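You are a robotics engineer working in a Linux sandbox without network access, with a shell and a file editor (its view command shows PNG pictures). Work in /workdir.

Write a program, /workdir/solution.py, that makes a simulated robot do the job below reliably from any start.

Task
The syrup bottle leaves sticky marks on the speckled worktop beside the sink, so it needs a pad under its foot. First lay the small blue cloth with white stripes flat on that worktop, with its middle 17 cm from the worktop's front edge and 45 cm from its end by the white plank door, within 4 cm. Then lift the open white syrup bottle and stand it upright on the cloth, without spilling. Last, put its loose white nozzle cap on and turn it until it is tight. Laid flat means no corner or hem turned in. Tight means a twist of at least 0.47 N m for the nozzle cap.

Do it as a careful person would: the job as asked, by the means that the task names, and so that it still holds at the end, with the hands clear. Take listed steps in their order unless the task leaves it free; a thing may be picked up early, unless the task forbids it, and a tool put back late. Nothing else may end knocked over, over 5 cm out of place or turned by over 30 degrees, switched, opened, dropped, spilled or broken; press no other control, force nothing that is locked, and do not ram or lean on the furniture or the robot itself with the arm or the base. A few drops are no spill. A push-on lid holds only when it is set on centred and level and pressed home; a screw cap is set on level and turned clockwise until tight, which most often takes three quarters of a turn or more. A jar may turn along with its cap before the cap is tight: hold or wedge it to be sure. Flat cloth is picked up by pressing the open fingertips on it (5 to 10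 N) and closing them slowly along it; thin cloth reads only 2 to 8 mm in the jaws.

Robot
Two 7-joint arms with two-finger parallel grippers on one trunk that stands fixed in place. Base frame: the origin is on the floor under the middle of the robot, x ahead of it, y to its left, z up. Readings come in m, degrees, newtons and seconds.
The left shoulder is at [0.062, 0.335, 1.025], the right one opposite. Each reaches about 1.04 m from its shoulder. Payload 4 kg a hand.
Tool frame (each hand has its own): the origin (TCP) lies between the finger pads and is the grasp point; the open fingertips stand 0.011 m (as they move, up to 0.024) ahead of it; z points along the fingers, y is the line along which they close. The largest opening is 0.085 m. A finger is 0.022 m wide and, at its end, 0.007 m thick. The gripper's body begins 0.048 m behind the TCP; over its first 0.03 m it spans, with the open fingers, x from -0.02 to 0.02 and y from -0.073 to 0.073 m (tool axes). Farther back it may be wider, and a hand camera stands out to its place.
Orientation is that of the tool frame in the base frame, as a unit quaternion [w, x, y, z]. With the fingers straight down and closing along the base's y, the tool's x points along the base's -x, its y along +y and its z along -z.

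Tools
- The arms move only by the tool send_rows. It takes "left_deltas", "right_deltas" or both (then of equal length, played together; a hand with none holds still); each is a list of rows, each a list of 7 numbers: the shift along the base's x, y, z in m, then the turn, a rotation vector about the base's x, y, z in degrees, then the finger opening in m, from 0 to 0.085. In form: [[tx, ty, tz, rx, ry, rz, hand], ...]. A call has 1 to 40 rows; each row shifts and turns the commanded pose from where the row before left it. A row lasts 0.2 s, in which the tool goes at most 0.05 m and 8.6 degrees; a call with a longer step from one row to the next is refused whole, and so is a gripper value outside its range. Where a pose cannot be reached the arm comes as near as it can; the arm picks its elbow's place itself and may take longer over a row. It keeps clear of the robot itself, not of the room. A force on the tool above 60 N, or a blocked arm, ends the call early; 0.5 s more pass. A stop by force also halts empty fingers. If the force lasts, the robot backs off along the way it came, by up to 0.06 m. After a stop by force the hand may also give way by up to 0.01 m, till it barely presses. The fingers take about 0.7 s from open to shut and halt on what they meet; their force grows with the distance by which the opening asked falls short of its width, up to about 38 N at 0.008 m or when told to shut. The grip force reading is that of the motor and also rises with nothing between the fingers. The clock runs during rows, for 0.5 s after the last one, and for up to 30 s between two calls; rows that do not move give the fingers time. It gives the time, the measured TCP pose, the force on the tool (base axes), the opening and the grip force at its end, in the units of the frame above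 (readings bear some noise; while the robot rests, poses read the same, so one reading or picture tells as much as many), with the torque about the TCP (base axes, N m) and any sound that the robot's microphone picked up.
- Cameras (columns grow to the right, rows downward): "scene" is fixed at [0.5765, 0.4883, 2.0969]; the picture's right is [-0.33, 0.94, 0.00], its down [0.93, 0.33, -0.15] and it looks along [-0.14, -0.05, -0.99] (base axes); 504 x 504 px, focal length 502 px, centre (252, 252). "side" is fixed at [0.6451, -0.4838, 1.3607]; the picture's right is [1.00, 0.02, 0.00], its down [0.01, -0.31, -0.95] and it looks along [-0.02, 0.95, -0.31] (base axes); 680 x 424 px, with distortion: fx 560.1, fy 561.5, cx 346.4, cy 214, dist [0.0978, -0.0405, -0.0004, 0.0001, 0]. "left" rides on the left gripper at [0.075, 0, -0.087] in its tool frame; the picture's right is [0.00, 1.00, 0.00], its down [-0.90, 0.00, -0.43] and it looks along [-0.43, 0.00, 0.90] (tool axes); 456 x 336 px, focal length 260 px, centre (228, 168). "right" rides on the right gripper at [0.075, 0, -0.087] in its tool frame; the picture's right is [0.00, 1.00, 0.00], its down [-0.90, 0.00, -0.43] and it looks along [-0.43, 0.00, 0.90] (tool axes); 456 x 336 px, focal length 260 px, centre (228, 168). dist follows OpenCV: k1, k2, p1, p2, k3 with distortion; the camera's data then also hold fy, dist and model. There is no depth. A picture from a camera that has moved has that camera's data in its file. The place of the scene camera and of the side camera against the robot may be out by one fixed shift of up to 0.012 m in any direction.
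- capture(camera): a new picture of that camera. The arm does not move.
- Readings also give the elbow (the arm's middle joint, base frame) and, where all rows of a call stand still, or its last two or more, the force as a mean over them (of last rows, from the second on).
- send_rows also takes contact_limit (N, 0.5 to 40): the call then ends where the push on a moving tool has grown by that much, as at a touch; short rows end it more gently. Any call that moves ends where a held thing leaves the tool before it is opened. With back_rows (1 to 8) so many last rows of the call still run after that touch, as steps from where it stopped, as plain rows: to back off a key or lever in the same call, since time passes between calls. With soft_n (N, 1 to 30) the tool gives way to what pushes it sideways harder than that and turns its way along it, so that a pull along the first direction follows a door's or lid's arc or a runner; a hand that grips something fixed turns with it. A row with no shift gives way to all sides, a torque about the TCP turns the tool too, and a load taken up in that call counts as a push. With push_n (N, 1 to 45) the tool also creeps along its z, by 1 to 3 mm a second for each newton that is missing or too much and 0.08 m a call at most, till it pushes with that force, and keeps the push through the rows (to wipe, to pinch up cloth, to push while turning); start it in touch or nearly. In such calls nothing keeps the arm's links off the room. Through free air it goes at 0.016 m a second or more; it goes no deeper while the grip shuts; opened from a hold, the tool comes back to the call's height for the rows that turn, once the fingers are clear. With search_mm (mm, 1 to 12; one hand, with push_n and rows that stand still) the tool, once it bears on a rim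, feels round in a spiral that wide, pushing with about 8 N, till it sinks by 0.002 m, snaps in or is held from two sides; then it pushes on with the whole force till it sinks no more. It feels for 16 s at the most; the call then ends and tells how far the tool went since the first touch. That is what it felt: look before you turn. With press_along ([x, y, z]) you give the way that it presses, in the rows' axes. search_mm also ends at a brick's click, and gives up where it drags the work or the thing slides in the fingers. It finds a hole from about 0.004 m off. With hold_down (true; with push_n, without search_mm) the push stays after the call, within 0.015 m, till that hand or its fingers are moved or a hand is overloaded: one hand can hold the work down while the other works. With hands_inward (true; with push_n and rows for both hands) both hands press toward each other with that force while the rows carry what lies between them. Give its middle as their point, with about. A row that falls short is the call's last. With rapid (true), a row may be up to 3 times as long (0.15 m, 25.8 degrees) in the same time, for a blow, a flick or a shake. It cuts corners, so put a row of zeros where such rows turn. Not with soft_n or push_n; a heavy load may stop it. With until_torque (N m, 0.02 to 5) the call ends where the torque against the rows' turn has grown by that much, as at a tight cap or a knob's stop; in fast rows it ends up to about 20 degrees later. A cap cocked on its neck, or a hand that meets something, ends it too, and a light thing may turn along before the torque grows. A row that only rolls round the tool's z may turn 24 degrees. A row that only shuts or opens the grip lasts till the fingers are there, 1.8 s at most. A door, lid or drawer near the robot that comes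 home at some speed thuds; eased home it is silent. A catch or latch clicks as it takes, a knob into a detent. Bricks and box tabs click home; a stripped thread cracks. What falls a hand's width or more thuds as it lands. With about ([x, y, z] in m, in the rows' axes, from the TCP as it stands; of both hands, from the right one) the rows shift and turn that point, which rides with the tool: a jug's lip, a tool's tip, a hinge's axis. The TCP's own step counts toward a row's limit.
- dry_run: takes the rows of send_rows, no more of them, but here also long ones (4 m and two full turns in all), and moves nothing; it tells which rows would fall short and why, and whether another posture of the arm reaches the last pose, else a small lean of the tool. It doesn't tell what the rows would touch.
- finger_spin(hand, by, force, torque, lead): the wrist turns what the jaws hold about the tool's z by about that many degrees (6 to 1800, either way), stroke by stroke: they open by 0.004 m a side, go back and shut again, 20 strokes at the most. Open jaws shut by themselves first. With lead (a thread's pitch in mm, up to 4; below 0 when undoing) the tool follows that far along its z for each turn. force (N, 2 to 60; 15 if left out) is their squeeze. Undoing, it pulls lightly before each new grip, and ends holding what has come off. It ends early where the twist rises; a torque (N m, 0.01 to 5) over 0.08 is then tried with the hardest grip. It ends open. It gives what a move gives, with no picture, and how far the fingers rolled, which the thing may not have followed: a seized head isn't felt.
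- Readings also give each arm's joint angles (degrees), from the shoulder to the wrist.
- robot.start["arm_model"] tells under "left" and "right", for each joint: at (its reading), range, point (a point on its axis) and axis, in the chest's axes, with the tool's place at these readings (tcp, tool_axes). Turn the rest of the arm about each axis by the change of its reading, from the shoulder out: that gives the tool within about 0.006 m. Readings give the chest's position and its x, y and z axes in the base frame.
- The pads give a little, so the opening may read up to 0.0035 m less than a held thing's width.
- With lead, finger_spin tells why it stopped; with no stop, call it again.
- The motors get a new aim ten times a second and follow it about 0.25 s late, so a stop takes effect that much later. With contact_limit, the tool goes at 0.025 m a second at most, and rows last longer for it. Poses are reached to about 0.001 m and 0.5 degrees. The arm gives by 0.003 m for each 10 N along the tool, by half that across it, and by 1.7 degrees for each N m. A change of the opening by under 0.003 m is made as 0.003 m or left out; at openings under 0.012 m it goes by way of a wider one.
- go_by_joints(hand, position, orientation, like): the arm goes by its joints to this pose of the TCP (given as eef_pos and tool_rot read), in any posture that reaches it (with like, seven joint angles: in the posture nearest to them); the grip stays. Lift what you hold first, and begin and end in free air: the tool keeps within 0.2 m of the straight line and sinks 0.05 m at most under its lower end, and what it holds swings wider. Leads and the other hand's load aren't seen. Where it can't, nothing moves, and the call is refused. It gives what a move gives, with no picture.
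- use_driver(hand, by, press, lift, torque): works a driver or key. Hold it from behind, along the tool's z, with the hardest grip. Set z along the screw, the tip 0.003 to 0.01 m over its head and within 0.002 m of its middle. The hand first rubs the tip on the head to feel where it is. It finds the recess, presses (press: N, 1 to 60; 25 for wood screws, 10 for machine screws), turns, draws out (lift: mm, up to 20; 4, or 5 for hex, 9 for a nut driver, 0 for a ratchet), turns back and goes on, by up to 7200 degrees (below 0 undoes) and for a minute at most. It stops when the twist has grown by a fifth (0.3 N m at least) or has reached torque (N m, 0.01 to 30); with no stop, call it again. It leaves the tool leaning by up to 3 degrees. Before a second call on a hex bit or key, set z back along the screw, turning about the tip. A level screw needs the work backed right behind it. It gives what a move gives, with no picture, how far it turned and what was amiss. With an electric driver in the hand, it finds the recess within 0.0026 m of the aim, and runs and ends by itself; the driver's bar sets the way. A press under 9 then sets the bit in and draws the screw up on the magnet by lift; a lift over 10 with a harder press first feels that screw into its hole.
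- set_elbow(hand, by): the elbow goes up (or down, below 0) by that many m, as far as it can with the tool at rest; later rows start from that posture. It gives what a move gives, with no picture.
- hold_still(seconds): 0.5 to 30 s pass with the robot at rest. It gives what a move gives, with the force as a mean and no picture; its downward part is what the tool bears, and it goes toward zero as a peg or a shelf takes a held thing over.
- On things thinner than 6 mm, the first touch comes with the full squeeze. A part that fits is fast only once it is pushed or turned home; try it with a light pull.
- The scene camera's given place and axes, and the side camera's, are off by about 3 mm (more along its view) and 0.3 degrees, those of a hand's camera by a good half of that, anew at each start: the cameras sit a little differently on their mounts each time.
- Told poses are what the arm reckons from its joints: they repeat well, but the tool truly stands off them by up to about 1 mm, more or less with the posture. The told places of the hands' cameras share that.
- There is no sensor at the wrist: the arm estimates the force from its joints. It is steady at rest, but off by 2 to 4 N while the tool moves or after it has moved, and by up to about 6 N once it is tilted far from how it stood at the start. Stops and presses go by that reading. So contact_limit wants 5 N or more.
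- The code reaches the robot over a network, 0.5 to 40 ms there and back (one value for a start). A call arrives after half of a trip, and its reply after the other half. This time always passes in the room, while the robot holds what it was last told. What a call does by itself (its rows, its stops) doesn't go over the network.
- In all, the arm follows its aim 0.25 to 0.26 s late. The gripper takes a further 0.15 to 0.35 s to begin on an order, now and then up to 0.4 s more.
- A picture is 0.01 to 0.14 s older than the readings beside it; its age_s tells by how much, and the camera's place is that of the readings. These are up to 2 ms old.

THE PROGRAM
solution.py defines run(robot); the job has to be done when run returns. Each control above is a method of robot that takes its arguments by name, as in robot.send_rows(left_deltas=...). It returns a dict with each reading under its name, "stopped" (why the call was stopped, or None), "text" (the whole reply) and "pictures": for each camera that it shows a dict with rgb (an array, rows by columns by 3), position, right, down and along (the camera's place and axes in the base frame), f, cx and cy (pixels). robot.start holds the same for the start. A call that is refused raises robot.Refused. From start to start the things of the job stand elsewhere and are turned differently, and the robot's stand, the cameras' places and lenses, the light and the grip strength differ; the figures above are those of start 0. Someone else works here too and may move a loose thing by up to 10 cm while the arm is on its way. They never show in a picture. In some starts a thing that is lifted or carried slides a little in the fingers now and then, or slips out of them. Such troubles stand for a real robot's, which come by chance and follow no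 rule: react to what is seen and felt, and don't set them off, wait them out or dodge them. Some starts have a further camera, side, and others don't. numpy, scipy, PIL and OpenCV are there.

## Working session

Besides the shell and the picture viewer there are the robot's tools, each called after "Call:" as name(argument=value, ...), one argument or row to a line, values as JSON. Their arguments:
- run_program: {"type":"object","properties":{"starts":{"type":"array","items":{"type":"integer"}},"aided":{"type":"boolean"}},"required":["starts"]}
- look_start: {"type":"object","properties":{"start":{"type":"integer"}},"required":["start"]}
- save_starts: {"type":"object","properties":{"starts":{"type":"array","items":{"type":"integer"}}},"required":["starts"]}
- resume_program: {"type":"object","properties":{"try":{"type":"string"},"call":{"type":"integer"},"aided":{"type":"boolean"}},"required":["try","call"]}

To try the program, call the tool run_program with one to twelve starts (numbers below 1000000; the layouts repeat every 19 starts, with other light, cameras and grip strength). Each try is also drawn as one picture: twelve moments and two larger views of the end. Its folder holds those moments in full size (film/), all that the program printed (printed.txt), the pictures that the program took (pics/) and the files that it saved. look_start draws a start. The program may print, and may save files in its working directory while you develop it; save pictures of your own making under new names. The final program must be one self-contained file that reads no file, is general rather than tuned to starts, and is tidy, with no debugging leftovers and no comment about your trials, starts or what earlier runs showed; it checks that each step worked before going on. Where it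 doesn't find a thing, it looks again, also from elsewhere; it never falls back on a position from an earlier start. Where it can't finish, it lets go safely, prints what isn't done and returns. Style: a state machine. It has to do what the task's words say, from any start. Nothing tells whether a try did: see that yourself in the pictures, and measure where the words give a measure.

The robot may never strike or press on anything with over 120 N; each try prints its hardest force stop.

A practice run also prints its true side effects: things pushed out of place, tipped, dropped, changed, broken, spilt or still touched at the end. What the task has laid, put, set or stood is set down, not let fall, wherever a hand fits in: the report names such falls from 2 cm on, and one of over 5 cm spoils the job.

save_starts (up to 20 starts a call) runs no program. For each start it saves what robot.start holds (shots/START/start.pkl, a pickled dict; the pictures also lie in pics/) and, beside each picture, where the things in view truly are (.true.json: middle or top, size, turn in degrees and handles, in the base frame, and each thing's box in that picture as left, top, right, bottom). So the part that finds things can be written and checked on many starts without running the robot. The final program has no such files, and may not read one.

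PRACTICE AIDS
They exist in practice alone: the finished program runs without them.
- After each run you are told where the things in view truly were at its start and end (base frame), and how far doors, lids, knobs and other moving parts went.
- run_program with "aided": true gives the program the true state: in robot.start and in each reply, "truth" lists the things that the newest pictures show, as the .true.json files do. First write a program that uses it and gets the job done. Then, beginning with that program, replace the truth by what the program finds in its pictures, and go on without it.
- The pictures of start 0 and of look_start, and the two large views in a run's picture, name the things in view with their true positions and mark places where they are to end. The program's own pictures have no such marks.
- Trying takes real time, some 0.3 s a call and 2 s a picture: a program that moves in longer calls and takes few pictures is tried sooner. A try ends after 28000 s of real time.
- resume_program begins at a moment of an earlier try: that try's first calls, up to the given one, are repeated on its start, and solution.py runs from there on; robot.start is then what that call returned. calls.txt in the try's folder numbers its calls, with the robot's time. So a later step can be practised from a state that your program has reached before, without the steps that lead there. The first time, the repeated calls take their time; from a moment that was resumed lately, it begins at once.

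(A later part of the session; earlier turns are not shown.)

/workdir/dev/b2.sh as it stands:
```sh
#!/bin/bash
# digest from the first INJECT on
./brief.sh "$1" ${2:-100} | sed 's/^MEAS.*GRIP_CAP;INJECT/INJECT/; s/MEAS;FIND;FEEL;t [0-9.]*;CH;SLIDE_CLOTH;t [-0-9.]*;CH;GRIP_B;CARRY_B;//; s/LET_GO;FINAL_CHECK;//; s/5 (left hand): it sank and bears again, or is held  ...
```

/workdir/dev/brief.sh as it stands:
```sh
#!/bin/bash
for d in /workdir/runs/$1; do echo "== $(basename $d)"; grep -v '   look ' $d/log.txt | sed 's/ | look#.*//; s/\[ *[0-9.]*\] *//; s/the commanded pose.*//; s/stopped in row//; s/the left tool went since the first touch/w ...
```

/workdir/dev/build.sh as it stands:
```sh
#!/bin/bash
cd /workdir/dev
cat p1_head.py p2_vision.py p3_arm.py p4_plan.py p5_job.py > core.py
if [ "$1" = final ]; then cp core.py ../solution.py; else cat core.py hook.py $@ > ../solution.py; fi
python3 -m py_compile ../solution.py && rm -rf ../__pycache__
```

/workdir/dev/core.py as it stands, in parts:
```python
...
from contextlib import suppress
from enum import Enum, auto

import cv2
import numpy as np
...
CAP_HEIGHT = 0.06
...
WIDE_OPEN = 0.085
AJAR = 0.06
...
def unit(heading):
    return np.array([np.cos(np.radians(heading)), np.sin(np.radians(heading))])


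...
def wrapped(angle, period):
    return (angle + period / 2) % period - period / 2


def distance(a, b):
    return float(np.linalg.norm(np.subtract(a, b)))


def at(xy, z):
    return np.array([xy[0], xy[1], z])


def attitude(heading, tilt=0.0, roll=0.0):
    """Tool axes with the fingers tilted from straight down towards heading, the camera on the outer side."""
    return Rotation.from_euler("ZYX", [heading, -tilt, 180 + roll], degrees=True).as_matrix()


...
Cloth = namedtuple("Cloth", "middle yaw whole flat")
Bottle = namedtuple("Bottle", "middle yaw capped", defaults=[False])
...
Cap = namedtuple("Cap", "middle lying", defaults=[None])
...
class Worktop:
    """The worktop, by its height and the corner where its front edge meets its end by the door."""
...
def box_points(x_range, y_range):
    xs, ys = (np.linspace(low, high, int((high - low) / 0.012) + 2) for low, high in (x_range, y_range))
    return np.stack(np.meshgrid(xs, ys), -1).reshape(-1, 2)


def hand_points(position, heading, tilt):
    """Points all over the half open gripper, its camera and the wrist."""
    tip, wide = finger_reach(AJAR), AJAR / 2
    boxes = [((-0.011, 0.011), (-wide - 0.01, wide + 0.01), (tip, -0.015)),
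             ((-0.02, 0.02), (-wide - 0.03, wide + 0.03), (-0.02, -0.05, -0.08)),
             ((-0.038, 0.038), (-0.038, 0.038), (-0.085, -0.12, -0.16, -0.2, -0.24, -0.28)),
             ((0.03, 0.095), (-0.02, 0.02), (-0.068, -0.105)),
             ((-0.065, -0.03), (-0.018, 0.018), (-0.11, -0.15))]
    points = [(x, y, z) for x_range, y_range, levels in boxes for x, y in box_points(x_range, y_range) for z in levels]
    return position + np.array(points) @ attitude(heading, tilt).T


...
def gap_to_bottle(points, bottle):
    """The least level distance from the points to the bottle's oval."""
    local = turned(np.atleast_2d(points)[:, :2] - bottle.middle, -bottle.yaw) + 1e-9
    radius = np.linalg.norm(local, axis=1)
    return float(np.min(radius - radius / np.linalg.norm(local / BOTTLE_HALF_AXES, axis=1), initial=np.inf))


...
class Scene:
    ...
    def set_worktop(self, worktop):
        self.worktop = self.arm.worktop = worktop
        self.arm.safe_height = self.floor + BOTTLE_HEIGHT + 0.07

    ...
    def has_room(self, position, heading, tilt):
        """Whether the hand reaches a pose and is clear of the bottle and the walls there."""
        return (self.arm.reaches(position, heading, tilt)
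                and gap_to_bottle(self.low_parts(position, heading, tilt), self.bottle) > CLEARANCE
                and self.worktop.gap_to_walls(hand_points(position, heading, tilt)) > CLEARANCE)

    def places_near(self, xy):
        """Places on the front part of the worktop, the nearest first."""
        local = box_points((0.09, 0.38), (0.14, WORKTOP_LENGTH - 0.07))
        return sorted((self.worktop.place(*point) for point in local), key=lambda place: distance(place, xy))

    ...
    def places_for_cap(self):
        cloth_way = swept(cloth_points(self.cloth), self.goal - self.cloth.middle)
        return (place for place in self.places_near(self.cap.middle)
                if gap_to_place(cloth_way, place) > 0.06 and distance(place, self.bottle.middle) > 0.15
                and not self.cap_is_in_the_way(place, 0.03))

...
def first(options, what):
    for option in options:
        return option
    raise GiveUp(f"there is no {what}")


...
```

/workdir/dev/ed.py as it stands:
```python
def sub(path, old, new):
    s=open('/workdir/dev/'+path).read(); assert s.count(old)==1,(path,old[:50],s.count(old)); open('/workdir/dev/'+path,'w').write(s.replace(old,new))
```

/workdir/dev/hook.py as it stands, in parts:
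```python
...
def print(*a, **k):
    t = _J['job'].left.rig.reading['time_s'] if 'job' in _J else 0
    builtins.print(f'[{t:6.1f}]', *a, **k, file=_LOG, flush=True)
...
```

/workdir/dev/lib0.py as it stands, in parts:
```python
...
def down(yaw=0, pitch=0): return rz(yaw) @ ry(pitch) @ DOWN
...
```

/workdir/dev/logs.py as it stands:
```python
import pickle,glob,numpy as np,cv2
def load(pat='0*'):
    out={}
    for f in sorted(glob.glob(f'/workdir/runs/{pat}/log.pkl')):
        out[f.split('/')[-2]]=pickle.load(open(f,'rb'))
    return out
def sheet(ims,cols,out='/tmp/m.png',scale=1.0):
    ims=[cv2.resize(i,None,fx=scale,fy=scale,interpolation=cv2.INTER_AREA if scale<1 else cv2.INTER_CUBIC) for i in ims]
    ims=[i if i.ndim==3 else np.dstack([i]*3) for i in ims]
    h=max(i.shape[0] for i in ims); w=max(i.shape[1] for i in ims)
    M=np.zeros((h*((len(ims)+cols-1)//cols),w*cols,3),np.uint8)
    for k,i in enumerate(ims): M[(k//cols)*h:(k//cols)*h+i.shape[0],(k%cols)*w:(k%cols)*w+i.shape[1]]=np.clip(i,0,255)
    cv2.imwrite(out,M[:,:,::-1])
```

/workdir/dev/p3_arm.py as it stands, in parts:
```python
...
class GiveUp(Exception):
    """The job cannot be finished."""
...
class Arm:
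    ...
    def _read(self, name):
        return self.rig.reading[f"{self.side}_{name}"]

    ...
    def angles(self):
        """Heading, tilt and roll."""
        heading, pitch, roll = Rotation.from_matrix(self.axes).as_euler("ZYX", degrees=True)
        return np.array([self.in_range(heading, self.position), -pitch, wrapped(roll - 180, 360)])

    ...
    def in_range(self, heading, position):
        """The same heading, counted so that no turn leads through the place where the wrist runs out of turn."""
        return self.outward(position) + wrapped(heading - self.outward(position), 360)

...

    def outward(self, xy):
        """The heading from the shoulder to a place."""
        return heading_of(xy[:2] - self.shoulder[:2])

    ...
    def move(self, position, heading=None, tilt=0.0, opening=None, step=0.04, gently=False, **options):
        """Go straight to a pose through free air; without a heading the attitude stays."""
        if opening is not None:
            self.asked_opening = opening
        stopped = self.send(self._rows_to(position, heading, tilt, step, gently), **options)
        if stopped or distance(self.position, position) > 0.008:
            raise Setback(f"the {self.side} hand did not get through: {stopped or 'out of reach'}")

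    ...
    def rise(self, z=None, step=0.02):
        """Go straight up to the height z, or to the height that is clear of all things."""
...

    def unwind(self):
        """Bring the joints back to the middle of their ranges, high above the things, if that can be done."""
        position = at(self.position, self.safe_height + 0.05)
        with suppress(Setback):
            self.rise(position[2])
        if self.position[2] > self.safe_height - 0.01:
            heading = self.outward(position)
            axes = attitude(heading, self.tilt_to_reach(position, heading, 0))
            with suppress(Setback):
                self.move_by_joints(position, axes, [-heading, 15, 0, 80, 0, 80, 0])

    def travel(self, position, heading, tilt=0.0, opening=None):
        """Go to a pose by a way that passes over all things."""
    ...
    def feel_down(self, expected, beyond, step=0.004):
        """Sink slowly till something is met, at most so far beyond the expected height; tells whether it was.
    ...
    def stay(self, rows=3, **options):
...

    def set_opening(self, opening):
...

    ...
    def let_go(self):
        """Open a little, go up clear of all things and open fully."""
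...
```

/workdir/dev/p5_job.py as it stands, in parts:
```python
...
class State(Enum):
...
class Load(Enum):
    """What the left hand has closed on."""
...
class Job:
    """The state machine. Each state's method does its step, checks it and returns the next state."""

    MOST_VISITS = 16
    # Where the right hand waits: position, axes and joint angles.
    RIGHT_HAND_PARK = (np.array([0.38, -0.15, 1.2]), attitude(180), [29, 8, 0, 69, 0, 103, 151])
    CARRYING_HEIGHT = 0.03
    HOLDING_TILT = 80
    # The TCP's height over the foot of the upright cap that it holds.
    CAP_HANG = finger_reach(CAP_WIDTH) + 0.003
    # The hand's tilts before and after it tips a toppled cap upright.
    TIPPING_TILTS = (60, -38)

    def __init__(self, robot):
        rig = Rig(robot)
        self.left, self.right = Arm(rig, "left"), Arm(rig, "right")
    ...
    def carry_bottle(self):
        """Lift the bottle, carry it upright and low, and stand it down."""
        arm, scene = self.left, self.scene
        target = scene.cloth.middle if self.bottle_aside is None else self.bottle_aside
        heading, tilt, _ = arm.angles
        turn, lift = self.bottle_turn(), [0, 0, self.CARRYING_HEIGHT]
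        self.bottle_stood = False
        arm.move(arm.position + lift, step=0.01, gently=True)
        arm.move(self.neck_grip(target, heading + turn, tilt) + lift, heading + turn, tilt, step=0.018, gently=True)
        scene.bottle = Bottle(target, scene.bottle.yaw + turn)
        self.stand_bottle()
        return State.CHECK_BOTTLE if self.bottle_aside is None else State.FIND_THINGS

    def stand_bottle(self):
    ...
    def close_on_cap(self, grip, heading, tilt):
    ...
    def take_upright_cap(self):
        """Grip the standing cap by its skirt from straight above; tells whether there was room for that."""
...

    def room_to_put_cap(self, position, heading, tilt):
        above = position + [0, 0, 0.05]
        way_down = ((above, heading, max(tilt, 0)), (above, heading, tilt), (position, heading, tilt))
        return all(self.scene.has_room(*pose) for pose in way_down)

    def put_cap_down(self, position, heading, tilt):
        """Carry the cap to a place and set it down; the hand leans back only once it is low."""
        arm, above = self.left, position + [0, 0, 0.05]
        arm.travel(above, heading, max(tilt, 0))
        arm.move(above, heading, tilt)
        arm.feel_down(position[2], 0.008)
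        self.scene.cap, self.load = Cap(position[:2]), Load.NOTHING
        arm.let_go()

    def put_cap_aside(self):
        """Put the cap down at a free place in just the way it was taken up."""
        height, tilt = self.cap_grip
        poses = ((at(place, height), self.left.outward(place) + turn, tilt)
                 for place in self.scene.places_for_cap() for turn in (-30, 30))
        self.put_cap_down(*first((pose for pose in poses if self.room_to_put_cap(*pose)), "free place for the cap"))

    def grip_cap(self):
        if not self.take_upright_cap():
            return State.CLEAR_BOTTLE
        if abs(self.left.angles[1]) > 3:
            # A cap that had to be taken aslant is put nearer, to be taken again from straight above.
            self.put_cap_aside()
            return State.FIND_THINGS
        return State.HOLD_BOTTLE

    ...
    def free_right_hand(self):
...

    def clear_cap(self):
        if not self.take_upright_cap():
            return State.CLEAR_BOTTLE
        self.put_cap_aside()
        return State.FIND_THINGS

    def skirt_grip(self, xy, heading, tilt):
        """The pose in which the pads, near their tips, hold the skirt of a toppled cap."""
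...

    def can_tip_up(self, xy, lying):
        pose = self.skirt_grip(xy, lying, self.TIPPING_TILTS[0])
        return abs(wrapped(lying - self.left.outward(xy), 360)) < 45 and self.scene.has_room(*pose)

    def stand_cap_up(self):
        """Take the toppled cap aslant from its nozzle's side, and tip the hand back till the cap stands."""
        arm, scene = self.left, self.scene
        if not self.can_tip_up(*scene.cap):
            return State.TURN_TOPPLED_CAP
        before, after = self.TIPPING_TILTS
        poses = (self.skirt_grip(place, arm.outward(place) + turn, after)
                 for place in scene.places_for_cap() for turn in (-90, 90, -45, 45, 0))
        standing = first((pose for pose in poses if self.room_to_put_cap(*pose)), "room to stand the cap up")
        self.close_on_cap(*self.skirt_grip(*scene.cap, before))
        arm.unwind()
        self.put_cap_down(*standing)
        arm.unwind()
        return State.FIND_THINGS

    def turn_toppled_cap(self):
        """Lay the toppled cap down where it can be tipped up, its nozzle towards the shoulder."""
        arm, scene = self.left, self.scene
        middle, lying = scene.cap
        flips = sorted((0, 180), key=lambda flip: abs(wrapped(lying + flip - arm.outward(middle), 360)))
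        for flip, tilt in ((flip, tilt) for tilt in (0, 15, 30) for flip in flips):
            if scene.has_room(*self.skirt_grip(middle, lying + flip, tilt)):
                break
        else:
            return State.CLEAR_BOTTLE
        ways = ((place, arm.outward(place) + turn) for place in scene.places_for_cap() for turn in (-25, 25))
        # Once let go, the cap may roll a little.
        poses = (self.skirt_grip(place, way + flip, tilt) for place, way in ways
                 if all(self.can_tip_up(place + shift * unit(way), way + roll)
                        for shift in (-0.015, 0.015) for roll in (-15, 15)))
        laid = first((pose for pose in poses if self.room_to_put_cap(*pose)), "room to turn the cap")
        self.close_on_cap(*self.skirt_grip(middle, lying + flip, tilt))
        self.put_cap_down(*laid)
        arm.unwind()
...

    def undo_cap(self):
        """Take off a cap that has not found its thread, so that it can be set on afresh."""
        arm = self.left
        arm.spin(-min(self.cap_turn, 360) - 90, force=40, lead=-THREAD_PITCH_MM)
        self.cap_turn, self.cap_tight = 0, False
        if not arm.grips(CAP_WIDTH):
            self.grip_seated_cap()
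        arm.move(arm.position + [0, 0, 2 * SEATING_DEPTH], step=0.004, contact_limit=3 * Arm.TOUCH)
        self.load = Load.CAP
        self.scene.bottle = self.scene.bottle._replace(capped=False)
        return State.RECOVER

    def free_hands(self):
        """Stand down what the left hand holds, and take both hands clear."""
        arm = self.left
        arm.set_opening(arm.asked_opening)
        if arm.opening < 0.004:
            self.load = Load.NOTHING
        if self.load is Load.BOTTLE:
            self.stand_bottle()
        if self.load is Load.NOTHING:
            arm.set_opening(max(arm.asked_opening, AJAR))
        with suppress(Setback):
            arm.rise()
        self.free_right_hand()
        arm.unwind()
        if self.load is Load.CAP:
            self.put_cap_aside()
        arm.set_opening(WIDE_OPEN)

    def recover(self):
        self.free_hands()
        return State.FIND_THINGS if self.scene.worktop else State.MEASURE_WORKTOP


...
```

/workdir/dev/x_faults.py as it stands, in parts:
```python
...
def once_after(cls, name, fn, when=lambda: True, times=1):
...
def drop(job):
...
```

```bash
cd /workdir/dev && cp p3_arm.py old/p3_030.py && cp p4_plan.py old/p4_030.py && cp p5_job.py old/p5_030.py && python3 - <<'EOF'
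from ed import sub
# arm
sub('p3_arm.py', '''    def outward(self, xy):''', '''    def is_empty(self):
        """Whether the fingers, given time, close on nothing."""
        self.stay(1)
        return self.opening < 0.004

    def outward(self, xy):''')
sub('p3_arm.py', '''        """Bring the joints back to the middle of their ranges, high above the things, if that can be done."""
        position = at(self.position, self.safe_height + 0.05)
''', '''        """Bring joints that have wound up back to the middle of their ranges, high above the things."""
        _, _, upper_arm_roll, _, forearm_roll, wrist_bend, _ = self._read("joint angles")
        if max(abs(upper_arm_roll), abs(forearm_roll)) < 50 and 0 < wrist_bend < 115:
            return
        position = at(self.position, self.safe_height + 0.05)
''')
# plan
sub('p4_plan.py', '''def hand_points(position, heading, tilt):
    """Points all over the half open gripper, its camera and the wrist."""
    tip, wide''', '''@cache
def hand_shape():
    """Points all over the half open gripper, its camera and the wrist, in the tool frame."""
    tip, wide''')
sub('p4_plan.py', '''    points = [(x, y, z) for x_range, y_range, levels in boxes for x, y in box_points(x_range, y_range) for z in levels]
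    return position + np.array(points) @ attitude(heading, tilt).T
''', '''    return np.array([(x, y, z) for xs, ys, levels in boxes for x, y in box_points(xs, ys) for z in levels])


def hand_points(position, heading, tilt):
    return position + hand_shape() @ attitude(heading, tilt).T
''')
sub('p1_head.py', 'from enum import Enum, auto\n', 'from enum import Enum, auto\nfrom functools import cache\n')
sub('p4_plan.py', '''    def places_near(self, xy):''', '''    def way_is_free(self, position, heading, tilt):
        """Whether the hand and a cap in it have room all along the straight way to a pose."""
        arm = self.arm
        poses = np.linspace([*arm.position, *arm.angles[:2]], [*position, arm.in_range(heading, position), tilt], 12)
        return (gap_to_bottle(poses, self.bottle) > CAP_HEIGHT
                and all(self.has_room(pose[:3], *pose[3:]) for pose in poses))

    def places_near(self, xy):''')
# job
s = open('p5_job.py').read()
a, b = s.index('    def room_to_put_cap('), s.index('    def grip_cap(self):')
s = s[:a] + '''    def put_cap_down(self, position, heading, tilt):
        """Carry the cap to a place, low where the way is free, and set it down."""
        arm, above = self.left, position + [0, 0, self.CAP_LIFT]
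        arm.rise(above[2])
        if self.scene.way_is_free(above, heading, tilt):
            arm.move(above, heading, tilt, step=0.02)
        else:
            arm.travel(above, heading, tilt)
        arm.feel_down(position[2], 0.008)
        self.scene.cap, self.load = Cap(position[:2]), Load.NOTHING
        arm.let_go()

    def put_cap_aside(self):
        """Put the cap down at a free place in just the way it was taken up."""
        height, tilt = self.cap_grip
        poses = ((at(place, height), self.left.outward(place) + turn, tilt)
                 for place in self.scene.places_for_cap() for turn in (-40, 40))
        self.put_cap_down(*first((pose for pose in poses if self.scene.has_room(*pose)), "free place for the cap"))

''' + s[b:]
a, b = s.index('    def can_tip_up('), s.index('    def undo_cap(self):')
s = s[:a] + '''    def can_tip_up(self, xy, lying):
        """Whether the hand has room to swing over a cap that lies so; along the arm, the wrist would lock."""
        swing = (self.skirt_grip(xy, lying, tilt) for tilt in np.linspace(*self.TIPPING_TILTS, 5))
        return abs(wrapped(lying - self.left.outward(xy), 360)) > 35 and all(self.scene.has_room(*p) for p in swing)

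    def stand_cap_up(self):
        """Take the toppled cap aslant from its nozzle's side, and swing the hand over till the cap stands."""
        cap = self.scene.cap
        if not self.can_tip_up(*cap):
            return State.TURN_TOPPLED_CAP
        before, after = self.TIPPING_TILTS
        self.close_on_cap(*self.skirt_grip(*cap, before))
        self.put_cap_down(*self.skirt_grip(*cap, after))
        return State.FIND_THINGS

    def turn_toppled_cap(self):
        """Lay the toppled cap down across the arm, at a place where it can be tipped up."""
        arm, scene = self.left, self.scene
        middle, lying = scene.cap
        flips = sorted((0, 180), key=lambda flip: abs(wrapped(lying + flip - arm.outward(middle), 360)))
        for flip, tilt in ((flip, tilt) for tilt in (0, 15, 30) for flip in flips):
            if scene.has_room(*self.skirt_grip(middle, lying + flip, tilt)):
                break
        else:
            return State.CLEAR_BOTTLE
        turns = sorted((-90, -60, 60, 90), key=lambda turn: abs(wrapped(arm.outward(middle) + turn - lying, 360)))
        ways = ((place, arm.outward(place) + turn) for place in scene.places_for_cap() for turn in turns)
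        # Once let go, the cap may roll a little.
        poses = (self.skirt_grip(place, way + flip, tilt) for place, way in ways
                 if all(self.can_tip_up(place + shift * unit(way), way + roll)
                        for shift in (-0.015, 0.015) for roll in (-15, 15)))
        laid = first((pose for pose in poses if scene.has_room(*pose)), "room to turn the cap")
        self.close_on_cap(*self.skirt_grip(middle, lying + flip, tilt))
        self.put_cap_down(*laid)
        return State.FIND_THINGS

''' + s[b:]
a, b = s.index('    def free_hands(self):'), s.index('    def recover(self):')
s = s[:a] + '''    def free_hands(self):
        """Stand down what the left hand holds, and take both hands clear."""
        arm = self.left
        if arm.is_empty():
            self.load = Load.NOTHING
        if self.load is Load.BOTTLE:
            self.stand_bottle()
        if self.load is Load.NOTHING:
            arm.set_opening(max(arm.asked_opening, AJAR))
        with suppress(Setback):
            arm.rise()
        self.free_right_hand()
        arm.unwind()
        if self.load is Load.CAP and not arm.is_empty():
            self.put_cap_aside()
        self.load = Load.NOTHING
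        arm.set_opening(WIDE_OPEN)

''' + s[b:]
s = s.replace('''    CARRYING_HEIGHT = 0.03
''', '''    BOTTLE_LIFT = 0.03
    CAP_LIFT = 0.015
''').replace('self.CARRYING_HEIGHT', 'self.BOTTLE_LIFT')
open('p5_job.py', 'w').write(s)
EOF
python3 --version; cat > t21.py <<'EOF'
import pickle, time
exec(open('core.py').read())
class R:
    start = pickle.load(open('/workdir/shots/19/start.pkl', 'rb'))
    class Refused(Exception): pass
for fx in (0.323, 0.38):
    job = Job(R); s = job.scene
    s.set_worktop(Worktop(np.array([fx, 0.816]), 0, 0.91))
    s.cloth = Cloth(s.goal, 0, True, True); s.bottle = Bottle(s.goal, 58)
    class Done(Exception): pass
    res = Counter(); far = []; slow = 0
    def cc(*a): pass
    def pd(p, h, t): far.append(distance(p[:2], s.cap.middle)); raise Done
    job.close_on_cap = cc; job.put_cap_down = pd
    rng = np.random.default_rng(0)
    for _ in range(250):
        xy = s.worktop.place(rng.uniform(0.03, 0.5), rng.uniform(0.1, 0.72))
        if gap_to_bottle(xy, s.bottle) < 0.02: continue
        s.cap = Cap(xy, rng.uniform(0, 360)); t0 = time.time()
        try:
            job.stand_cap_up()
        except Done: res['direct'] += 1; far.pop(); continue
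        try: res[job.turn_toppled_cap()] += 1
        except Done: res['turn'] += 1
        except GiveUp as g: res[str(g)] += 1
        slow = max(slow, time.time() - t0)
    print(fx, res, np.percentile(far, [25, 50, 75, 100]).round(2), round(slow, 1))
EOF
./build.sh && python3 t21.py
```

```text
Python 3.13.15
0.323 Counter({'turn': 183, <State.CLEAR_BOTTLE: 16>: 36, 'direct': 22}) [0.05 0.08 0.15 0.28] 0.5
0.38 Counter({'turn': 167, <State.CLEAR_BOTTLE: 16>: 55, 'direct': 19}) [0.08 0.13 0.22 0.36] 0.8
```

```bash
cd /workdir/dev && cat > t22.py <<'EOF'
import pickle, time
exec(open('core.py').read())
class R:
    start = pickle.load(open('/workdir/shots/19/start.pkl', 'rb'))
    class Refused(Exception): pass
job = Job(R); s = job.scene; arm = job.left
s.set_worktop(Worktop(np.array([0.35, 0.816]), 0, 0.91))
s.cloth = Cloth(s.goal, 0, True, True); s.bottle = Bottle(s.goal + 5, 58)
for xy in ([0.42,0.2],[0.5,0.2],[0.5,0.55],[0.6,0.2],[0.6,0.5],[0.7,0.35],[0.75,0.35],[0.8,0.35]):
    xy = np.array(xy); o = arm.outward(xy)
    for t in (60, 50, 0, 15, 30, -38):
        print(xy, t, ''.join('#' if s.has_room(*job.skirt_grip(xy, o + d, t)) else '.' for d in range(-180, 181, 10)))
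    print()
EOF
python3 t22.py
```

```text
[0.42 0.2 ] 60 .....#########.........#########.....
[0.42 0.2 ] 50 ...###########.........###########...
[0.42 0.2 ] 0 #####################################
[0.42 0.2 ] 15 #####################################
[0.42 0.2 ] 30 #####################################
[0.42 0.2 ] -38 ...###############################...

[0.5 0.2] 60 .......########.......########.......
[0.5 0.2] 50 ......##########.....##########......
[0.5 0.2] 0 #####################################
[0.5 0.2] 15 #####################################
[0.5 0.2] 30 #####################################
[0.5 0.2] -38 ################.....################

[0.5  0.55] 60 ..........######.....#########.......
[0.5  0.55] 50 ......###########...###########......
[0.5  0.55] 0 #####################################
[0.5  0.55] 15 #####################################
[0.5  0.55] 30 #####################################
[0.5  0.55] -38 ###############.......###############

[0.6 0.2] 60 ........#####################........
[0.6 0.2] 50 .......#######################.......
[0.6 0.2] 0 #####################################
[0.6 0.2] 15 #####################################
[0.6 0.2] 30 .....###########################.....
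[0.6 0.2] -38 #############...........#############

[0.6 0.5] 60 ........#####################........
[0.6 0.5] 50 .......#######################.......
[0.6 0.5] 0 #####################################
[0.6 0.5] 15 #####################################
[0.6 0.5] 30 ......#########################......
[0.6 0.5] -38 ############.............############

[0.7  0.35] 60 .........###################.........
[0.7  0.35] 50 .........###################.........
[0.7  0.35] 0 #####################################
[0.7  0.35] 15 ........#####################........
[0.7  0.35] 30 .........###################.........
[0.7  0.35] -38 ##########.................##########

[0.75 0.35] 60 ..........#################..........
[0.75 0.35] 50 ..........#################..........
[0.75 0.35] 0 .....................................
[0.75 0.35] 15 ...........###############...........
[0.75 0.35] 30 ...........###############...........
[0.75 0.35] -38 ########.....................########

[0.8  0.35] 60 ...........###############...........
[0.8  0.35] 50 ............#############............
[0.8  0.35] 0 .....................................
[0.8  0.35] 15 ................#####................
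[0.8  0.35] 30 ............#############............
[0.8  0.35] -38 #######.......................#######
```

```bash
cd /workdir/dev && python3 - <<'EOF'
s = open('p5_job.py').read()
a, b = s.index('    def turn_toppled_cap(self):'), s.index('    def undo_cap(self):')
s = s[:a] + '''    def turn_toppled_cap(self):
        """Lay the toppled cap down across the arm, at a place where it can be tipped up."""
        arm, scene = self.left, self.scene
        middle, lying = scene.cap
        flips = sorted((0, 180), key=lambda flip: abs(wrapped(lying + flip - arm.outward(middle), 360)))
        for askew, tilt, flip in product((0, -20, 20), (0, 15, 30), flips):
            grip = self.skirt_grip(middle, lying + flip + askew, tilt)
            if scene.has_room(*grip):
                break
        else:
            return self.make_room_at_cap()
        turns = sorted((-90, -75, 75, 90), key=lambda turn: abs(wrapped(arm.outward(middle) + turn - lying, 360)))
        ways = ((place, arm.outward(place) + turn) for place in scene.places_for_cap() for turn in turns)
        # Once let go, the cap may roll a little.
        poses = (self.skirt_grip(place, way + flip, tilt) for place, way in ways
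                 if all(self.can_tip_up(place + shift * unit(way), way + roll)
                        for shift, roll in product((-0.015, 0.015), (-12, 12))))
        laid = first((pose for pose in poses if scene.has_room(*pose)), "room to turn the cap")
        self.close_on_cap(*grip)
        self.put_cap_down(*laid)
        return State.FIND_THINGS

''' + s[b:]
s = s.replace('''        if not self.take_upright_cap():
            return State.CLEAR_BOTTLE
''', '''        if not self.take_upright_cap():
            return self.make_room_at_cap()
''')
s = s.replace('''    def clear_cap(self):''', '''    def make_room_at_cap(self):
        if gap_to_bottle(self.scene.cap.middle, self.scene.bottle) > 0.15:
            raise GiveUp("the cap lies where the hand cannot take it")
        return State.CLEAR_BOTTLE

    def clear_cap(self):''')
open('p5_job.py', 'w').write(s)
from ed import sub
sub('p1_head.py', 'from functools import cache\n', 'from functools import cache\nfrom itertools import product\n')
EOF
grep -n make_room p5_job.py; ./build.sh x_faults.py x_set2.py && python3 t21.py
```

```text
306:            return self.make_room_at_cap()
442:    def make_room_at_cap(self):
449:            return self.make_room_at_cap()
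483:            return self.make_room_at_cap()
0.323 Counter({'turn': 199, 'direct': 22, <State.CLEAR_BOTTLE: 16>: 13, 'the cap lies where the hand cannot take it': 7}) [0.04 0.09 0.14 0.26] 0.5
0.38 Counter({'turn': 188, 'the cap lies where the hand cannot take it': 21, 'direct': 19, <State.CLEAR_BOTTLE: 16>: 13}) [0.07 0.13 0.19 0.3 ] 0.5
```

Call:
run_program(
  starts=[1,10,11,12,13,16,17],
  aided=true,
)

```text
start 1: the program ran to its end; ended at 206 s after 154 calls; force stops 0; side effects: syrup strawberry/cap on the floor; picture: runs/033_start1/film.png
truly, at the start (base frame, m): dish cloth middle [0.654, 0.397, 0.911], its own corners [[0.591, 0.465, 0.913], [0.589, 0.34, 0.912], [0.713, 0.331, 0.911], [0.716, 0.457, 0.912]], 100% lying open; left counter worktop top [0.588, 0.518, 0.91], turned -90.0 degrees; syrup bottle middle [0.455, 0.571, 0.983], turned -73.0 degrees; nozzle cap middle [0.43, 0.26, 0.94], turned 90.0 degrees; tap spout middle [0.75, -0.129, 1.182], turned to 0.0 degrees (shut 0.0, open 60.0); plug middle [0.822, 0.061, 0.926], turned -90.0 degrees
truly, at the end (base frame, m): dish cloth middle [0.446, 0.421, 0.911], its own corners [[0.384, 0.489, 0.913], [0.381, 0.364, 0.912], [0.505, 0.354, 0.911], [0.508, 0.48, 0.912]], 100% lying open; left counter worktop top [0.588, 0.518, 0.91], turned -90.0 degrees; syrup bottle middle [0.446, 0.419, 0.984], turned -119.0 degrees; tap spout middle [0.75, -0.129, 1.182], turned to 0.0 degrees (shut 0.0, open 60.0); sponge middle [0.37, -0.49, 0.926]
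truly, parts that move: tap spout turns from 0 (shut) to 60 (open) degrees: 0 at the start, 0 to 0 on the way, 0 at the end; second light switch rocker turns from -7 (shut) to 7 (open) degrees: 7 at the start, 7 to 7 on the way, 7 at the end; light switch rocker turns from -7 (shut) to 7 (open) degrees: 7 at the start, 7 to 7 on the way, 7 at the end; fridge switch rocker turns from -7 (shut) to 7 (open) degrees: 7 at the start, 7 to 7 on the way, 7 at the end

start 10: the program ran to its end; ended at 249 s after 154 calls; force stops 0; side effects: none; picture: runs/033_start10/film.png
truly, at the start (base frame, m): dish cloth middle [0.703, 0.347, 0.911], its own corners [[0.641, 0.415, 0.913], [0.639, 0.29, 0.912], [0.763, 0.282, 0.911], [0.765, 0.407, 0.912]], 100% lying open; left counter worktop top [0.638, 0.468, 0.91], turned -90.0 degrees; syrup bottle middle [0.512, 0.603, 0.983], turned -8.0 degrees; nozzle cap middle [0.48, 0.21, 0.94], turned 90.0 degrees
truly, at the end (base frame, m): dish cloth middle [0.5, 0.373, 0.911], its own corners [[0.438, 0.44, 0.913], [0.435, 0.315, 0.912], [0.56, 0.307, 0.911], [0.562, 0.432, 0.912]], 100% lying open; left counter worktop top [0.638, 0.468, 0.91], turned -90.0 degrees; syrup bottle middle [0.498, 0.371, 0.984], turned 47.0 degrees; nozzle cap middle [0.498, 0.371, 1.07], turned 90.0 degrees
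truly, parts that move: second light switch rocker turns from -7 (shut) to 7 (open) degrees: 7 at the start, 7 to 7 on the way, 7 at the end; light switch rocker turns from -7 (shut) to 7 (open) degrees: 7 at the start, 7 to 7 on the way, 7 at the end; fridge switch rocker turns from -7 (shut) to 7 (open) degrees: 7 at the start, 7 to 7 on the way, 7 at the end

start 11: the program ran to its end; ended at 326 s after 204 calls; force stops 0; side effects: none; picture: runs/033_start11/film.png
truly, at the start (base frame, m): dish cloth middle [0.753, 0.347, 0.911], its own corners [[0.691, 0.415, 0.913], [0.689, 0.29, 0.912], [0.813, 0.282, 0.911], [0.815, 0.407, 0.912]], 100% lying open; left counter worktop top [0.688, 0.468, 0.91], turned -90.0 degrees; syrup bottle middle [0.562, 0.62, 0.983], turned -78.0 degrees; nozzle cap middle [0.53, 0.21, 0.94], turned 90.0 degrees; tap spout middle [0.85, -0.179, 1.182], turned to 0.0 degrees (shut 0.0, open 60.0)
truly, at the end (base frame, m): dish cloth middle [0.545, 0.372, 0.911], its own corners [[0.482, 0.439, 0.913], [0.48, 0.314, 0.912], [0.605, 0.306, 0.911], [0.606, 0.432, 0.912]], 100% lying open; left counter worktop top [0.688, 0.468, 0.91], turned -90.0 degrees; syrup bottle middle [0.543, 0.37, 0.984], turned -133.0 degrees; nozzle cap middle [0.543, 0.371, 1.07], turned -55.0 degrees
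truly, parts that move: tap spout turns from 0 (shut) to 60 (open) degrees: 0 at the start, 0 to 0 on the way, 0 at the end

start 12: the program ran to its end; ended at 303 s after 197 calls; force stops 0; side effects: none; picture: runs/033_start12/film.png
truly, at the start (base frame, m): dish cloth middle [0.704, 0.397, 0.911], its own corners [[0.641, 0.465, 0.913], [0.639, 0.34, 0.912], [0.763, 0.331, 0.911], [0.766, 0.457, 0.912]], 100% lying open; left counter worktop top [0.638, 0.518, 0.91], turned -90.0 degrees; syrup bottle middle [0.56, 0.611, 0.983], turned -149.0 degrees; nozzle cap middle [0.48, 0.26, 0.94], turned 90.0 degrees; tap spout middle [0.8, -0.129, 1.182], turned to 0.0 degrees (shut 0.0, open 60.0)
truly, at the end (base frame, m): dish cloth middle [0.495, 0.421, 0.911], its own corners [[0.432, 0.489, 0.913], [0.43, 0.363, 0.912], [0.555, 0.356, 0.911], [0.557, 0.481, 0.912]], 100% lying open; left counter worktop top [0.638, 0.518, 0.91], turned -90.0 degrees; syrup bottle middle [0.497, 0.421, 0.984], turned -122.0 degrees; nozzle cap middle [0.497, 0.421, 1.07], turned 61.0 degrees; sponge middle [0.42, -0.49, 0.926]
truly, parts that move: tap spout turns from 0 (shut) to 60 (open) degrees: 0 at the start, 0 to 0 on the way, 0 at the end; second light switch rocker turns from -7 (shut) to 7 (open) degrees: 7 at the start, 7 to 7 on the way, 7 at the end; light switch rocker turns from -7 (shut) to 7 (open) degrees: 7 at the start, 7 to 7 on the way, 7 at the end; tap lever turns from 0 (shut) to 40 (open) degrees: 0 at the start, 0 to 0 on the way, 0 at the end

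start 13: the program ran to its end; ended at 185 s after 122 calls; force stops 0; side effects: none; picture: runs/033_start13/film.png
truly, at the start (base frame, m): dish cloth middle [0.704, 0.397, 0.911], its own corners [[0.641, 0.465, 0.913], [0.639, 0.34, 0.912], [0.763, 0.331, 0.911], [0.766, 0.457, 0.912]], 100% lying open; left counter worktop top [0.638, 0.518, 0.91], turned -90.0 degrees; syrup bottle middle [0.481, 0.534, 0.983], turned -43.0 degrees; nozzle cap middle [0.48, 0.26, 0.94], turned 90.0 degrees
truly, at the end (base frame, m): dish cloth middle [0.494, 0.421, 0.911], its own corners [[0.432, 0.489, 0.913], [0.429, 0.363, 0.912], [0.553, 0.355, 0.911], [0.556, 0.48, 0.912]], 100% lying open; left counter worktop top [0.638, 0.518, 0.91], turned -90.0 degrees; syrup bottle middle [0.494, 0.423, 0.984], turned -115.0 degrees; tap spout middle [0.8, -0.129, 1.182], turned to 0.0 degrees (shut 0.0, open 60.0); sponge middle [0.42, -0.49, 0.926]
truly, parts that move: tap spout turns from 0 (shut) to 60 (open) degrees: 0 at the start, 0 to 0 on the way, 0 at the end; fridge switch rocker turns from -7 (shut) to 7 (open) degrees: 7 at the start, 7 to 7 on the way, 7 at the end

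start 16: the program ran to its end; ended at 415 s after 263 calls; force stops 0; side effects: none; picture: runs/033_start16/film.png
truly, at the start (base frame, m): dish cloth middle [0.704, 0.347, 0.911], its own corners [[0.641, 0.415, 0.913], [0.639, 0.29, 0.912], [0.763, 0.281, 0.911], [0.766, 0.407, 0.912]], 100% lying open; left counter worktop top [0.638, 0.468, 0.91], turned -90.0 degrees; syrup bottle middle [0.552, 0.544, 0.983], turned 30.0 degrees; nozzle cap middle [0.48, 0.21, 0.94], turned 90.0 degrees
truly, at the end (base frame, m): dish cloth middle [0.498, 0.37, 0.911], its own corners [[0.438, 0.44, 0.913], [0.43, 0.315, 0.912], [0.555, 0.301, 0.911], [0.562, 0.427, 0.912]], 100% lying open; left counter worktop top [0.638, 0.468, 0.91], turned -90.0 degrees; syrup bottle middle [0.497, 0.368, 0.984], turned 52.0 degrees; nozzle cap middle [0.497, 0.368, 1.07], turned -62.0 degrees; tap spout middle [0.8, -0.179, 1.182], turned to 0.0 degrees (shut 0.0, open 60.0)
truly, parts that move: tap spout turns from 0 (shut) to 60 (open) degrees: 0 at the start, 0 to 0 on the way, 0 at the end; second light switch rocker turns from -7 (shut) to 7 (open) degrees: 7 at the start, 7 to 7 on the way, 7 at the end; light switch rocker turns from -7 (shut) to 7 (open) degrees: 7 at the start, 7 to 7 on the way, 7 at the end; fridge switch rocker turns from -7 (shut) to 7 (open) degrees: 7 at the start, 7 to 7 on the way, 7 at the end

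start 17: the program ran to its end; ended at 358 s after 223 calls; force stops 0; side effects: none; picture: runs/033_start17/film.png
truly, at the start (base frame, m): dish cloth middle [0.703, 0.347, 0.911], its own corners [[0.641, 0.415, 0.913], [0.639, 0.29, 0.912], [0.763, 0.282, 0.911], [0.765, 0.407, 0.912]], 100% lying open; left counter worktop top [0.638, 0.468, 0.91], turned -90.0 degrees; syrup bottle middle [0.644, 0.506, 0.983], turned -43.0 degrees; nozzle cap middle [0.48, 0.21, 0.94], turned 90.0 degrees; tap spout middle [0.8, -0.179, 1.182], turned to 0.0 degrees (shut 0.0, open 60.0)
truly, at the end (base frame, m): dish cloth middle [0.494, 0.367, 0.911], its own corners [[0.436, 0.438, 0.913], [0.425, 0.314, 0.912], [0.549, 0.298, 0.911], [0.559, 0.423, 0.912]], 100% lying open; left counter worktop top [0.638, 0.468, 0.91], turned -90.0 degrees; syrup bottle middle [0.491, 0.366, 0.984], turned -131.0 degrees; nozzle cap middle [0.491, 0.366, 1.07], turned 110.0 degrees; tap spout middle [0.8, -0.179, 1.182], turned to 0.0 degrees (shut 0.0, open 60.0)
truly, parts that move: tap spout turns from 0 (shut) to 60 (open) degrees: 0 at the start, 0 to 0 on the way, 0 at the end
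```

```bash
cd /workdir/dev && ./b2.sh '033*' 100 1500
```

```text
== 033_start1
INJECT after grip_cap; [heard: thud]; [heard: thud, thud, thud];GRIP_CAP: injected slip;RECOVER;FIND;Giving up: the cap is not to be seen;Not done: tightening the cap;
== 033_start10
INJECT after grip_cap; [heard: thud];GRIP_CAP: injected slip;RECOVER;FIND;CH;CHECK_B;GRIP_CAP;HOLD_B;FEEL_RIM;t 12.3;SET_CAP_ON;t -13.0;TIGHTEN; [332.0, 4, rose];twist 0.65 in 5;The job is done.;
== 033_start11
INJECT after grip_cap;GRIP_CAP: injected slip;RECOVER;FIND;CH;STAND;TURN;t 0.7;FIND;CH;STAND;t -2.1;FIND;CH;CHECK_B;GRIP_CAP;HOLD_B;FEEL_RIM;t 12.4;SET_CAP_ON;t -0.2; TIGHTEN; [319.0, 4, rose];twist 0.8 in 2;The job is done.;
== 033_start12
INJECT after grip_cap; [heard: thud];GRIP_CAP: injected slip;RECOVER;FIND;CH;CHECK_B;GRIP_CAP;t 0.9;FIND;CH;CHECK_B;GRIP_CAP;HOLD_B;FEEL_RIM;t 13.6;SET_CAP_ON;t -0.1; TIGHTEN; [322.0, 4, rose];twist 0.72 in 2;The job is done.;
== 033_start13
t -0.2;CHECK_B;GRIP_CAP;HOLD_B;FEEL_RIM;t 13.6;INJECT after feel_rim; [heard: thud];FEEL_RIM: injected slip;RECOVER;FIND;CH;STAND;TURN;Giving up: the cap lies where the hand cannot take it;Not done: tightening the cap;
== 033_start16
t 0.2;CHECK_B;GRIP_CAP;HOLD_B;FEEL_RIM;t 13.2;INJECT after feel_rim; [heard: thud];FEEL_RIM: injected slip;RECOVER;FIND;CH;STAND;TURN;CLEAR_B;GRIP_B;CARRY_B;t -1.9;FIND;CH;STAND;TURN;t -0.2;FIND;CH;STAND;t -2.0;FIND;CH;GRIP_B;CARRY_B;t -0.3;CHECK_B;GRIP_CAP;HOLD_B;FEEL_RIM;t 12.6;SET_CAP_ON;t -12.8;TIGHTEN; [332.0, 4, rose];twist 0.69 in 2;The job is done.;
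== 033_start17
t -0.2;CHECK_B;GRIP_CAP;HOLD_B;INJECT after hold_bottle; [heard: thud];HOLD_B: injected slip;RECOVER;FIND;CH;STAND;TURN;t 0.7;FIND;CH;STAND;t -2.0;FIND;CH;CHECK_B;GRIP_CAP;HOLD_B;FEEL_RIM;t 6.9;SET_CAP_ON;t -12.8;TIGHTEN; [348.0, 5, rose];twist 0.68 in 5;The job is done.;
```

```bash
cd /workdir/runs; sed -n '/INJECT/,$p' 033_start13/log.txt | cut -c1-230; cd ../dev; python3 -c "
from logs import *
l=load('033_start13')['033_start13']
sheet([np.asarray(e['pic']['rgb']) for e in l[-4:]],2)"
```

```text
[ 134.1] INJECT after feel_rim
[ 135.2]    ! send_rows ['heard: thud']
[ 136.9] FEEL_RIM: injected slip
[ 136.9] RECOVER | look# 24 cloth [[0.4932, 0.4223], 0, True, True] bottle [[0.4941, 0.4235], 64, False] cap [[0.4808, 0.2603], None] floor 0.9095 w 0.0
[ 154.8] FIND_THINGS | look# 24 cloth [[0.4932, 0.4223], 0, True, True] bottle [[0.4941, 0.4235], 64, False] cap [[0.4808, 0.2603], None] floor 0.9095 w 0.0853
[ 156.2]    look 24 {'cloth': ([0.494, 0.421, 0.911], None, None), 'bottle': ([0.494, 0.423, 0.984], -115.0, 0), 'cap': ([0.438, 0.432, 1.127], 92.0, 12)}
[ 159.3]    look 25 {'cloth': ([0.494, 0.421, 0.911], None, None), 'bottle': ([0.494, 0.423, 0.984], -115.0, 0), 'cap': ([0.438, 0.432, 1.127], 92.0, 12)}
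[ 165.6]    look 26 {'cloth': ([0.494, 0.421, 0.911], None, None), 'bottle': ([0.494, 0.423, 0.984], -115.0, 0), 'cap': ([0.438, 0.432, 1.127], 92.0, 12)}
[ 169.4]    look 27 {'cloth': ([0.494, 0.421, 0.911], None, None), 'bottle': ([0.494, 0.423, 0.984], -115.0, 0), 'cap': ([0.438, 0.432, 1.127], 92.0, 12)}
[ 170.9]    look 28 {'cloth': ([0.494, 0.421, 0.911], None, None), 'bottle': ([0.494, 0.423, 0.984], -115.0, 0), 'cap': ([0.438, 0.432, 1.127], 92.0, 12)}
[ 176.8]    look 29 {'cloth': ([0.494, 0.421, 0.911], None, None), 'bottle': ([0.494, 0.423, 0.984], -115.0, 0), 'cap': ([0.793, 0.592, 0.923], 169.0, 109)}
[ 176.8] CHOOSE_STEP | look# 30 cloth [[0.4932, 0.4223], 0, True, True] bottle [[0.4943, 0.4239], 64, False] cap [[0.7912, 0.6123], 91] floor 0.9095 w 0.0853
[ 181.6]    look 30 {'cloth': ([0.494, 0.421, 0.911], None, None), 'bottle': ([0.494, 0.423, 0.984], -115.0, 0), 'cap': ([0.793, 0.592, 0.923], 169.0, 109)}
[ 181.6] STAND_CAP_UP | look# 31 cloth [[0.4941, 0.4208], 87, True, True] bottle [[0.4943, 0.4239], 64, False] cap [[0.7912, 0.6123], 91] floor 0.9095 w 0.0853
[ 181.6] TURN_TOPPLED_CAP | look# 31 cloth [[0.4941, 0.4208], 87, True, True] bottle [[0.4943, 0.4239], 64, False] cap [[0.7912, 0.6123], 91] floor 0.9095 w 0.0853
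[ 181.6] Giving up: the cap lies where the hand cannot take it
[ 184.6] Not done: tightening the cap
```

View /tmp/m.png

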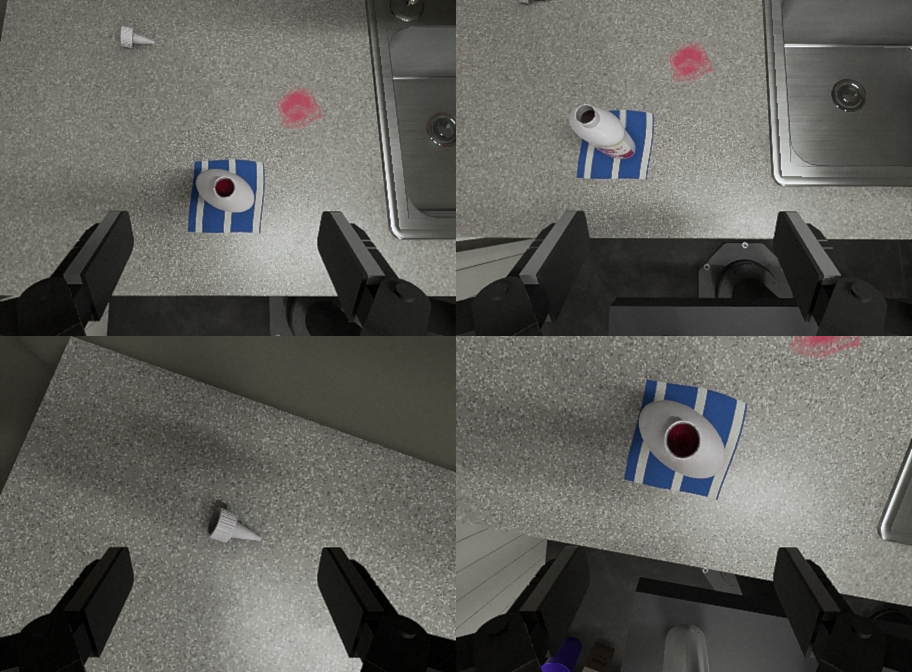

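```bash
cd /workdir/dev && python3 - <<'EOF'
from ed import sub
sub('p5_job.py', 'product((0, -20, 20), (0, 15, 30), flips)', 'product((0, -20, 20), (0, 15, 30, 45, 60), flips)')
EOF
./build.sh x_faults.py x_set2.py && python3 t21.py; python3 -c "
from logs import *
l=load('033_start13')['033_start13']
print([(i,e['tag']) for i,e in enumerate(l[:12])])
sheet([np.asarray(l[i]['pic']['rgb']) for i in (1,5,8,9)],2)"
```

```text
0.323 Counter({'turn': 204, 'direct': 22, <State.CLEAR_BOTTLE: 16>: 12, 'the cap lies where the hand cannot take it': 3}) [0.04 0.09 0.14 0.26] 0.5
0.38 Counter({'turn': 203, 'direct': 19, <State.CLEAR_BOTTLE: 16>: 12, 'the cap lies where the hand cannot take it': 7}) [0.08 0.13 0.2  0.5 ] 0.8
[(0, 'measure_worktop'), (1, 'measure_worktop'), (2, 'measure_worktop'), (3, 'find_things'), (4, 'find_things'), (5, 'choose_step'), (6, 'slide_cloth'), (7, 'slide_cloth'), (8, 'choose_step'), (9, 'grip_bottle'), (10, 'grip_bottle'), (11, 'grip_bottle')]
```

View /tmp/m.png

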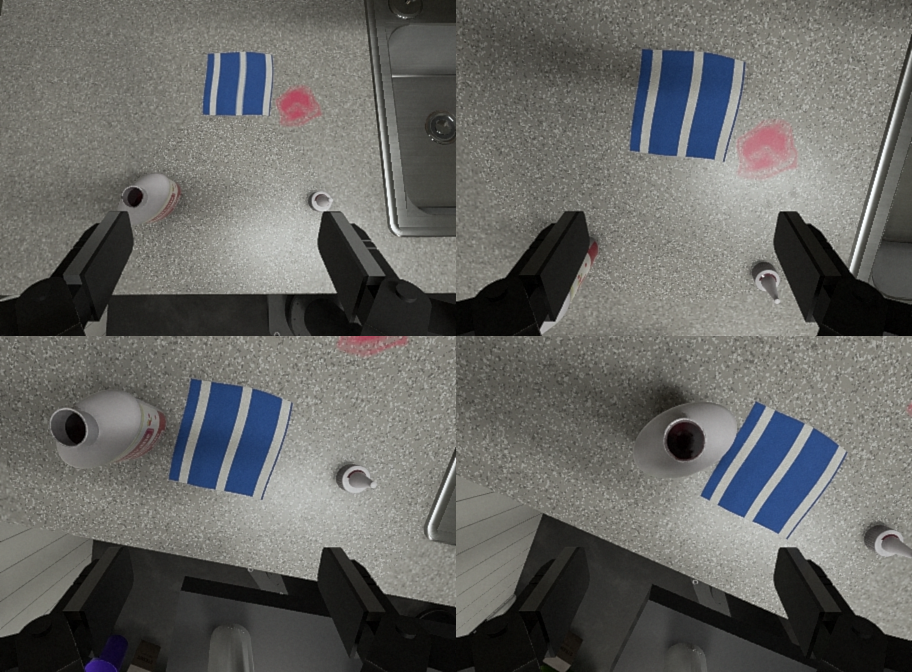

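```bash
cd /workdir/dev && cat > x_set3.py <<'EOF'
def drop_at(job, z, tilt=0, turn=0):
    def fn(r):
        job.left.move(at(job.left.position, job.floor + z), job.left.angles[0] + turn, tilt)
        return drop(job)(r)
    once_after(Job, 'grip_cap', fn)
SCENARIO = {
 0: lambda job: drop_at(job, 0.08, 45, 60),
 2: lambda job: drop_at(job, 0.07, 50, -50),
 7: lambda job: once_after(Job, 'hold_bottle', drop(job)),
 8: lambda job: once_after(Job, 'feel_rim', drop(job)),
 10: lambda job: drop_at(job, 0.07, 50, 20),
 12: lambda job: once_after(Job, 'hold_bottle', drop(job)),
 13: lambda job: once_after(Job, 'feel_rim', drop(job)),
 14: lambda job: once_after(Job, 'hold_bottle', drop(job)),
 18: lambda job: once_after(Job, 'feel_rim', drop(job)),
}
EOF
./build.sh x_faults.py x_set3.py
```

```text
(no output)
```

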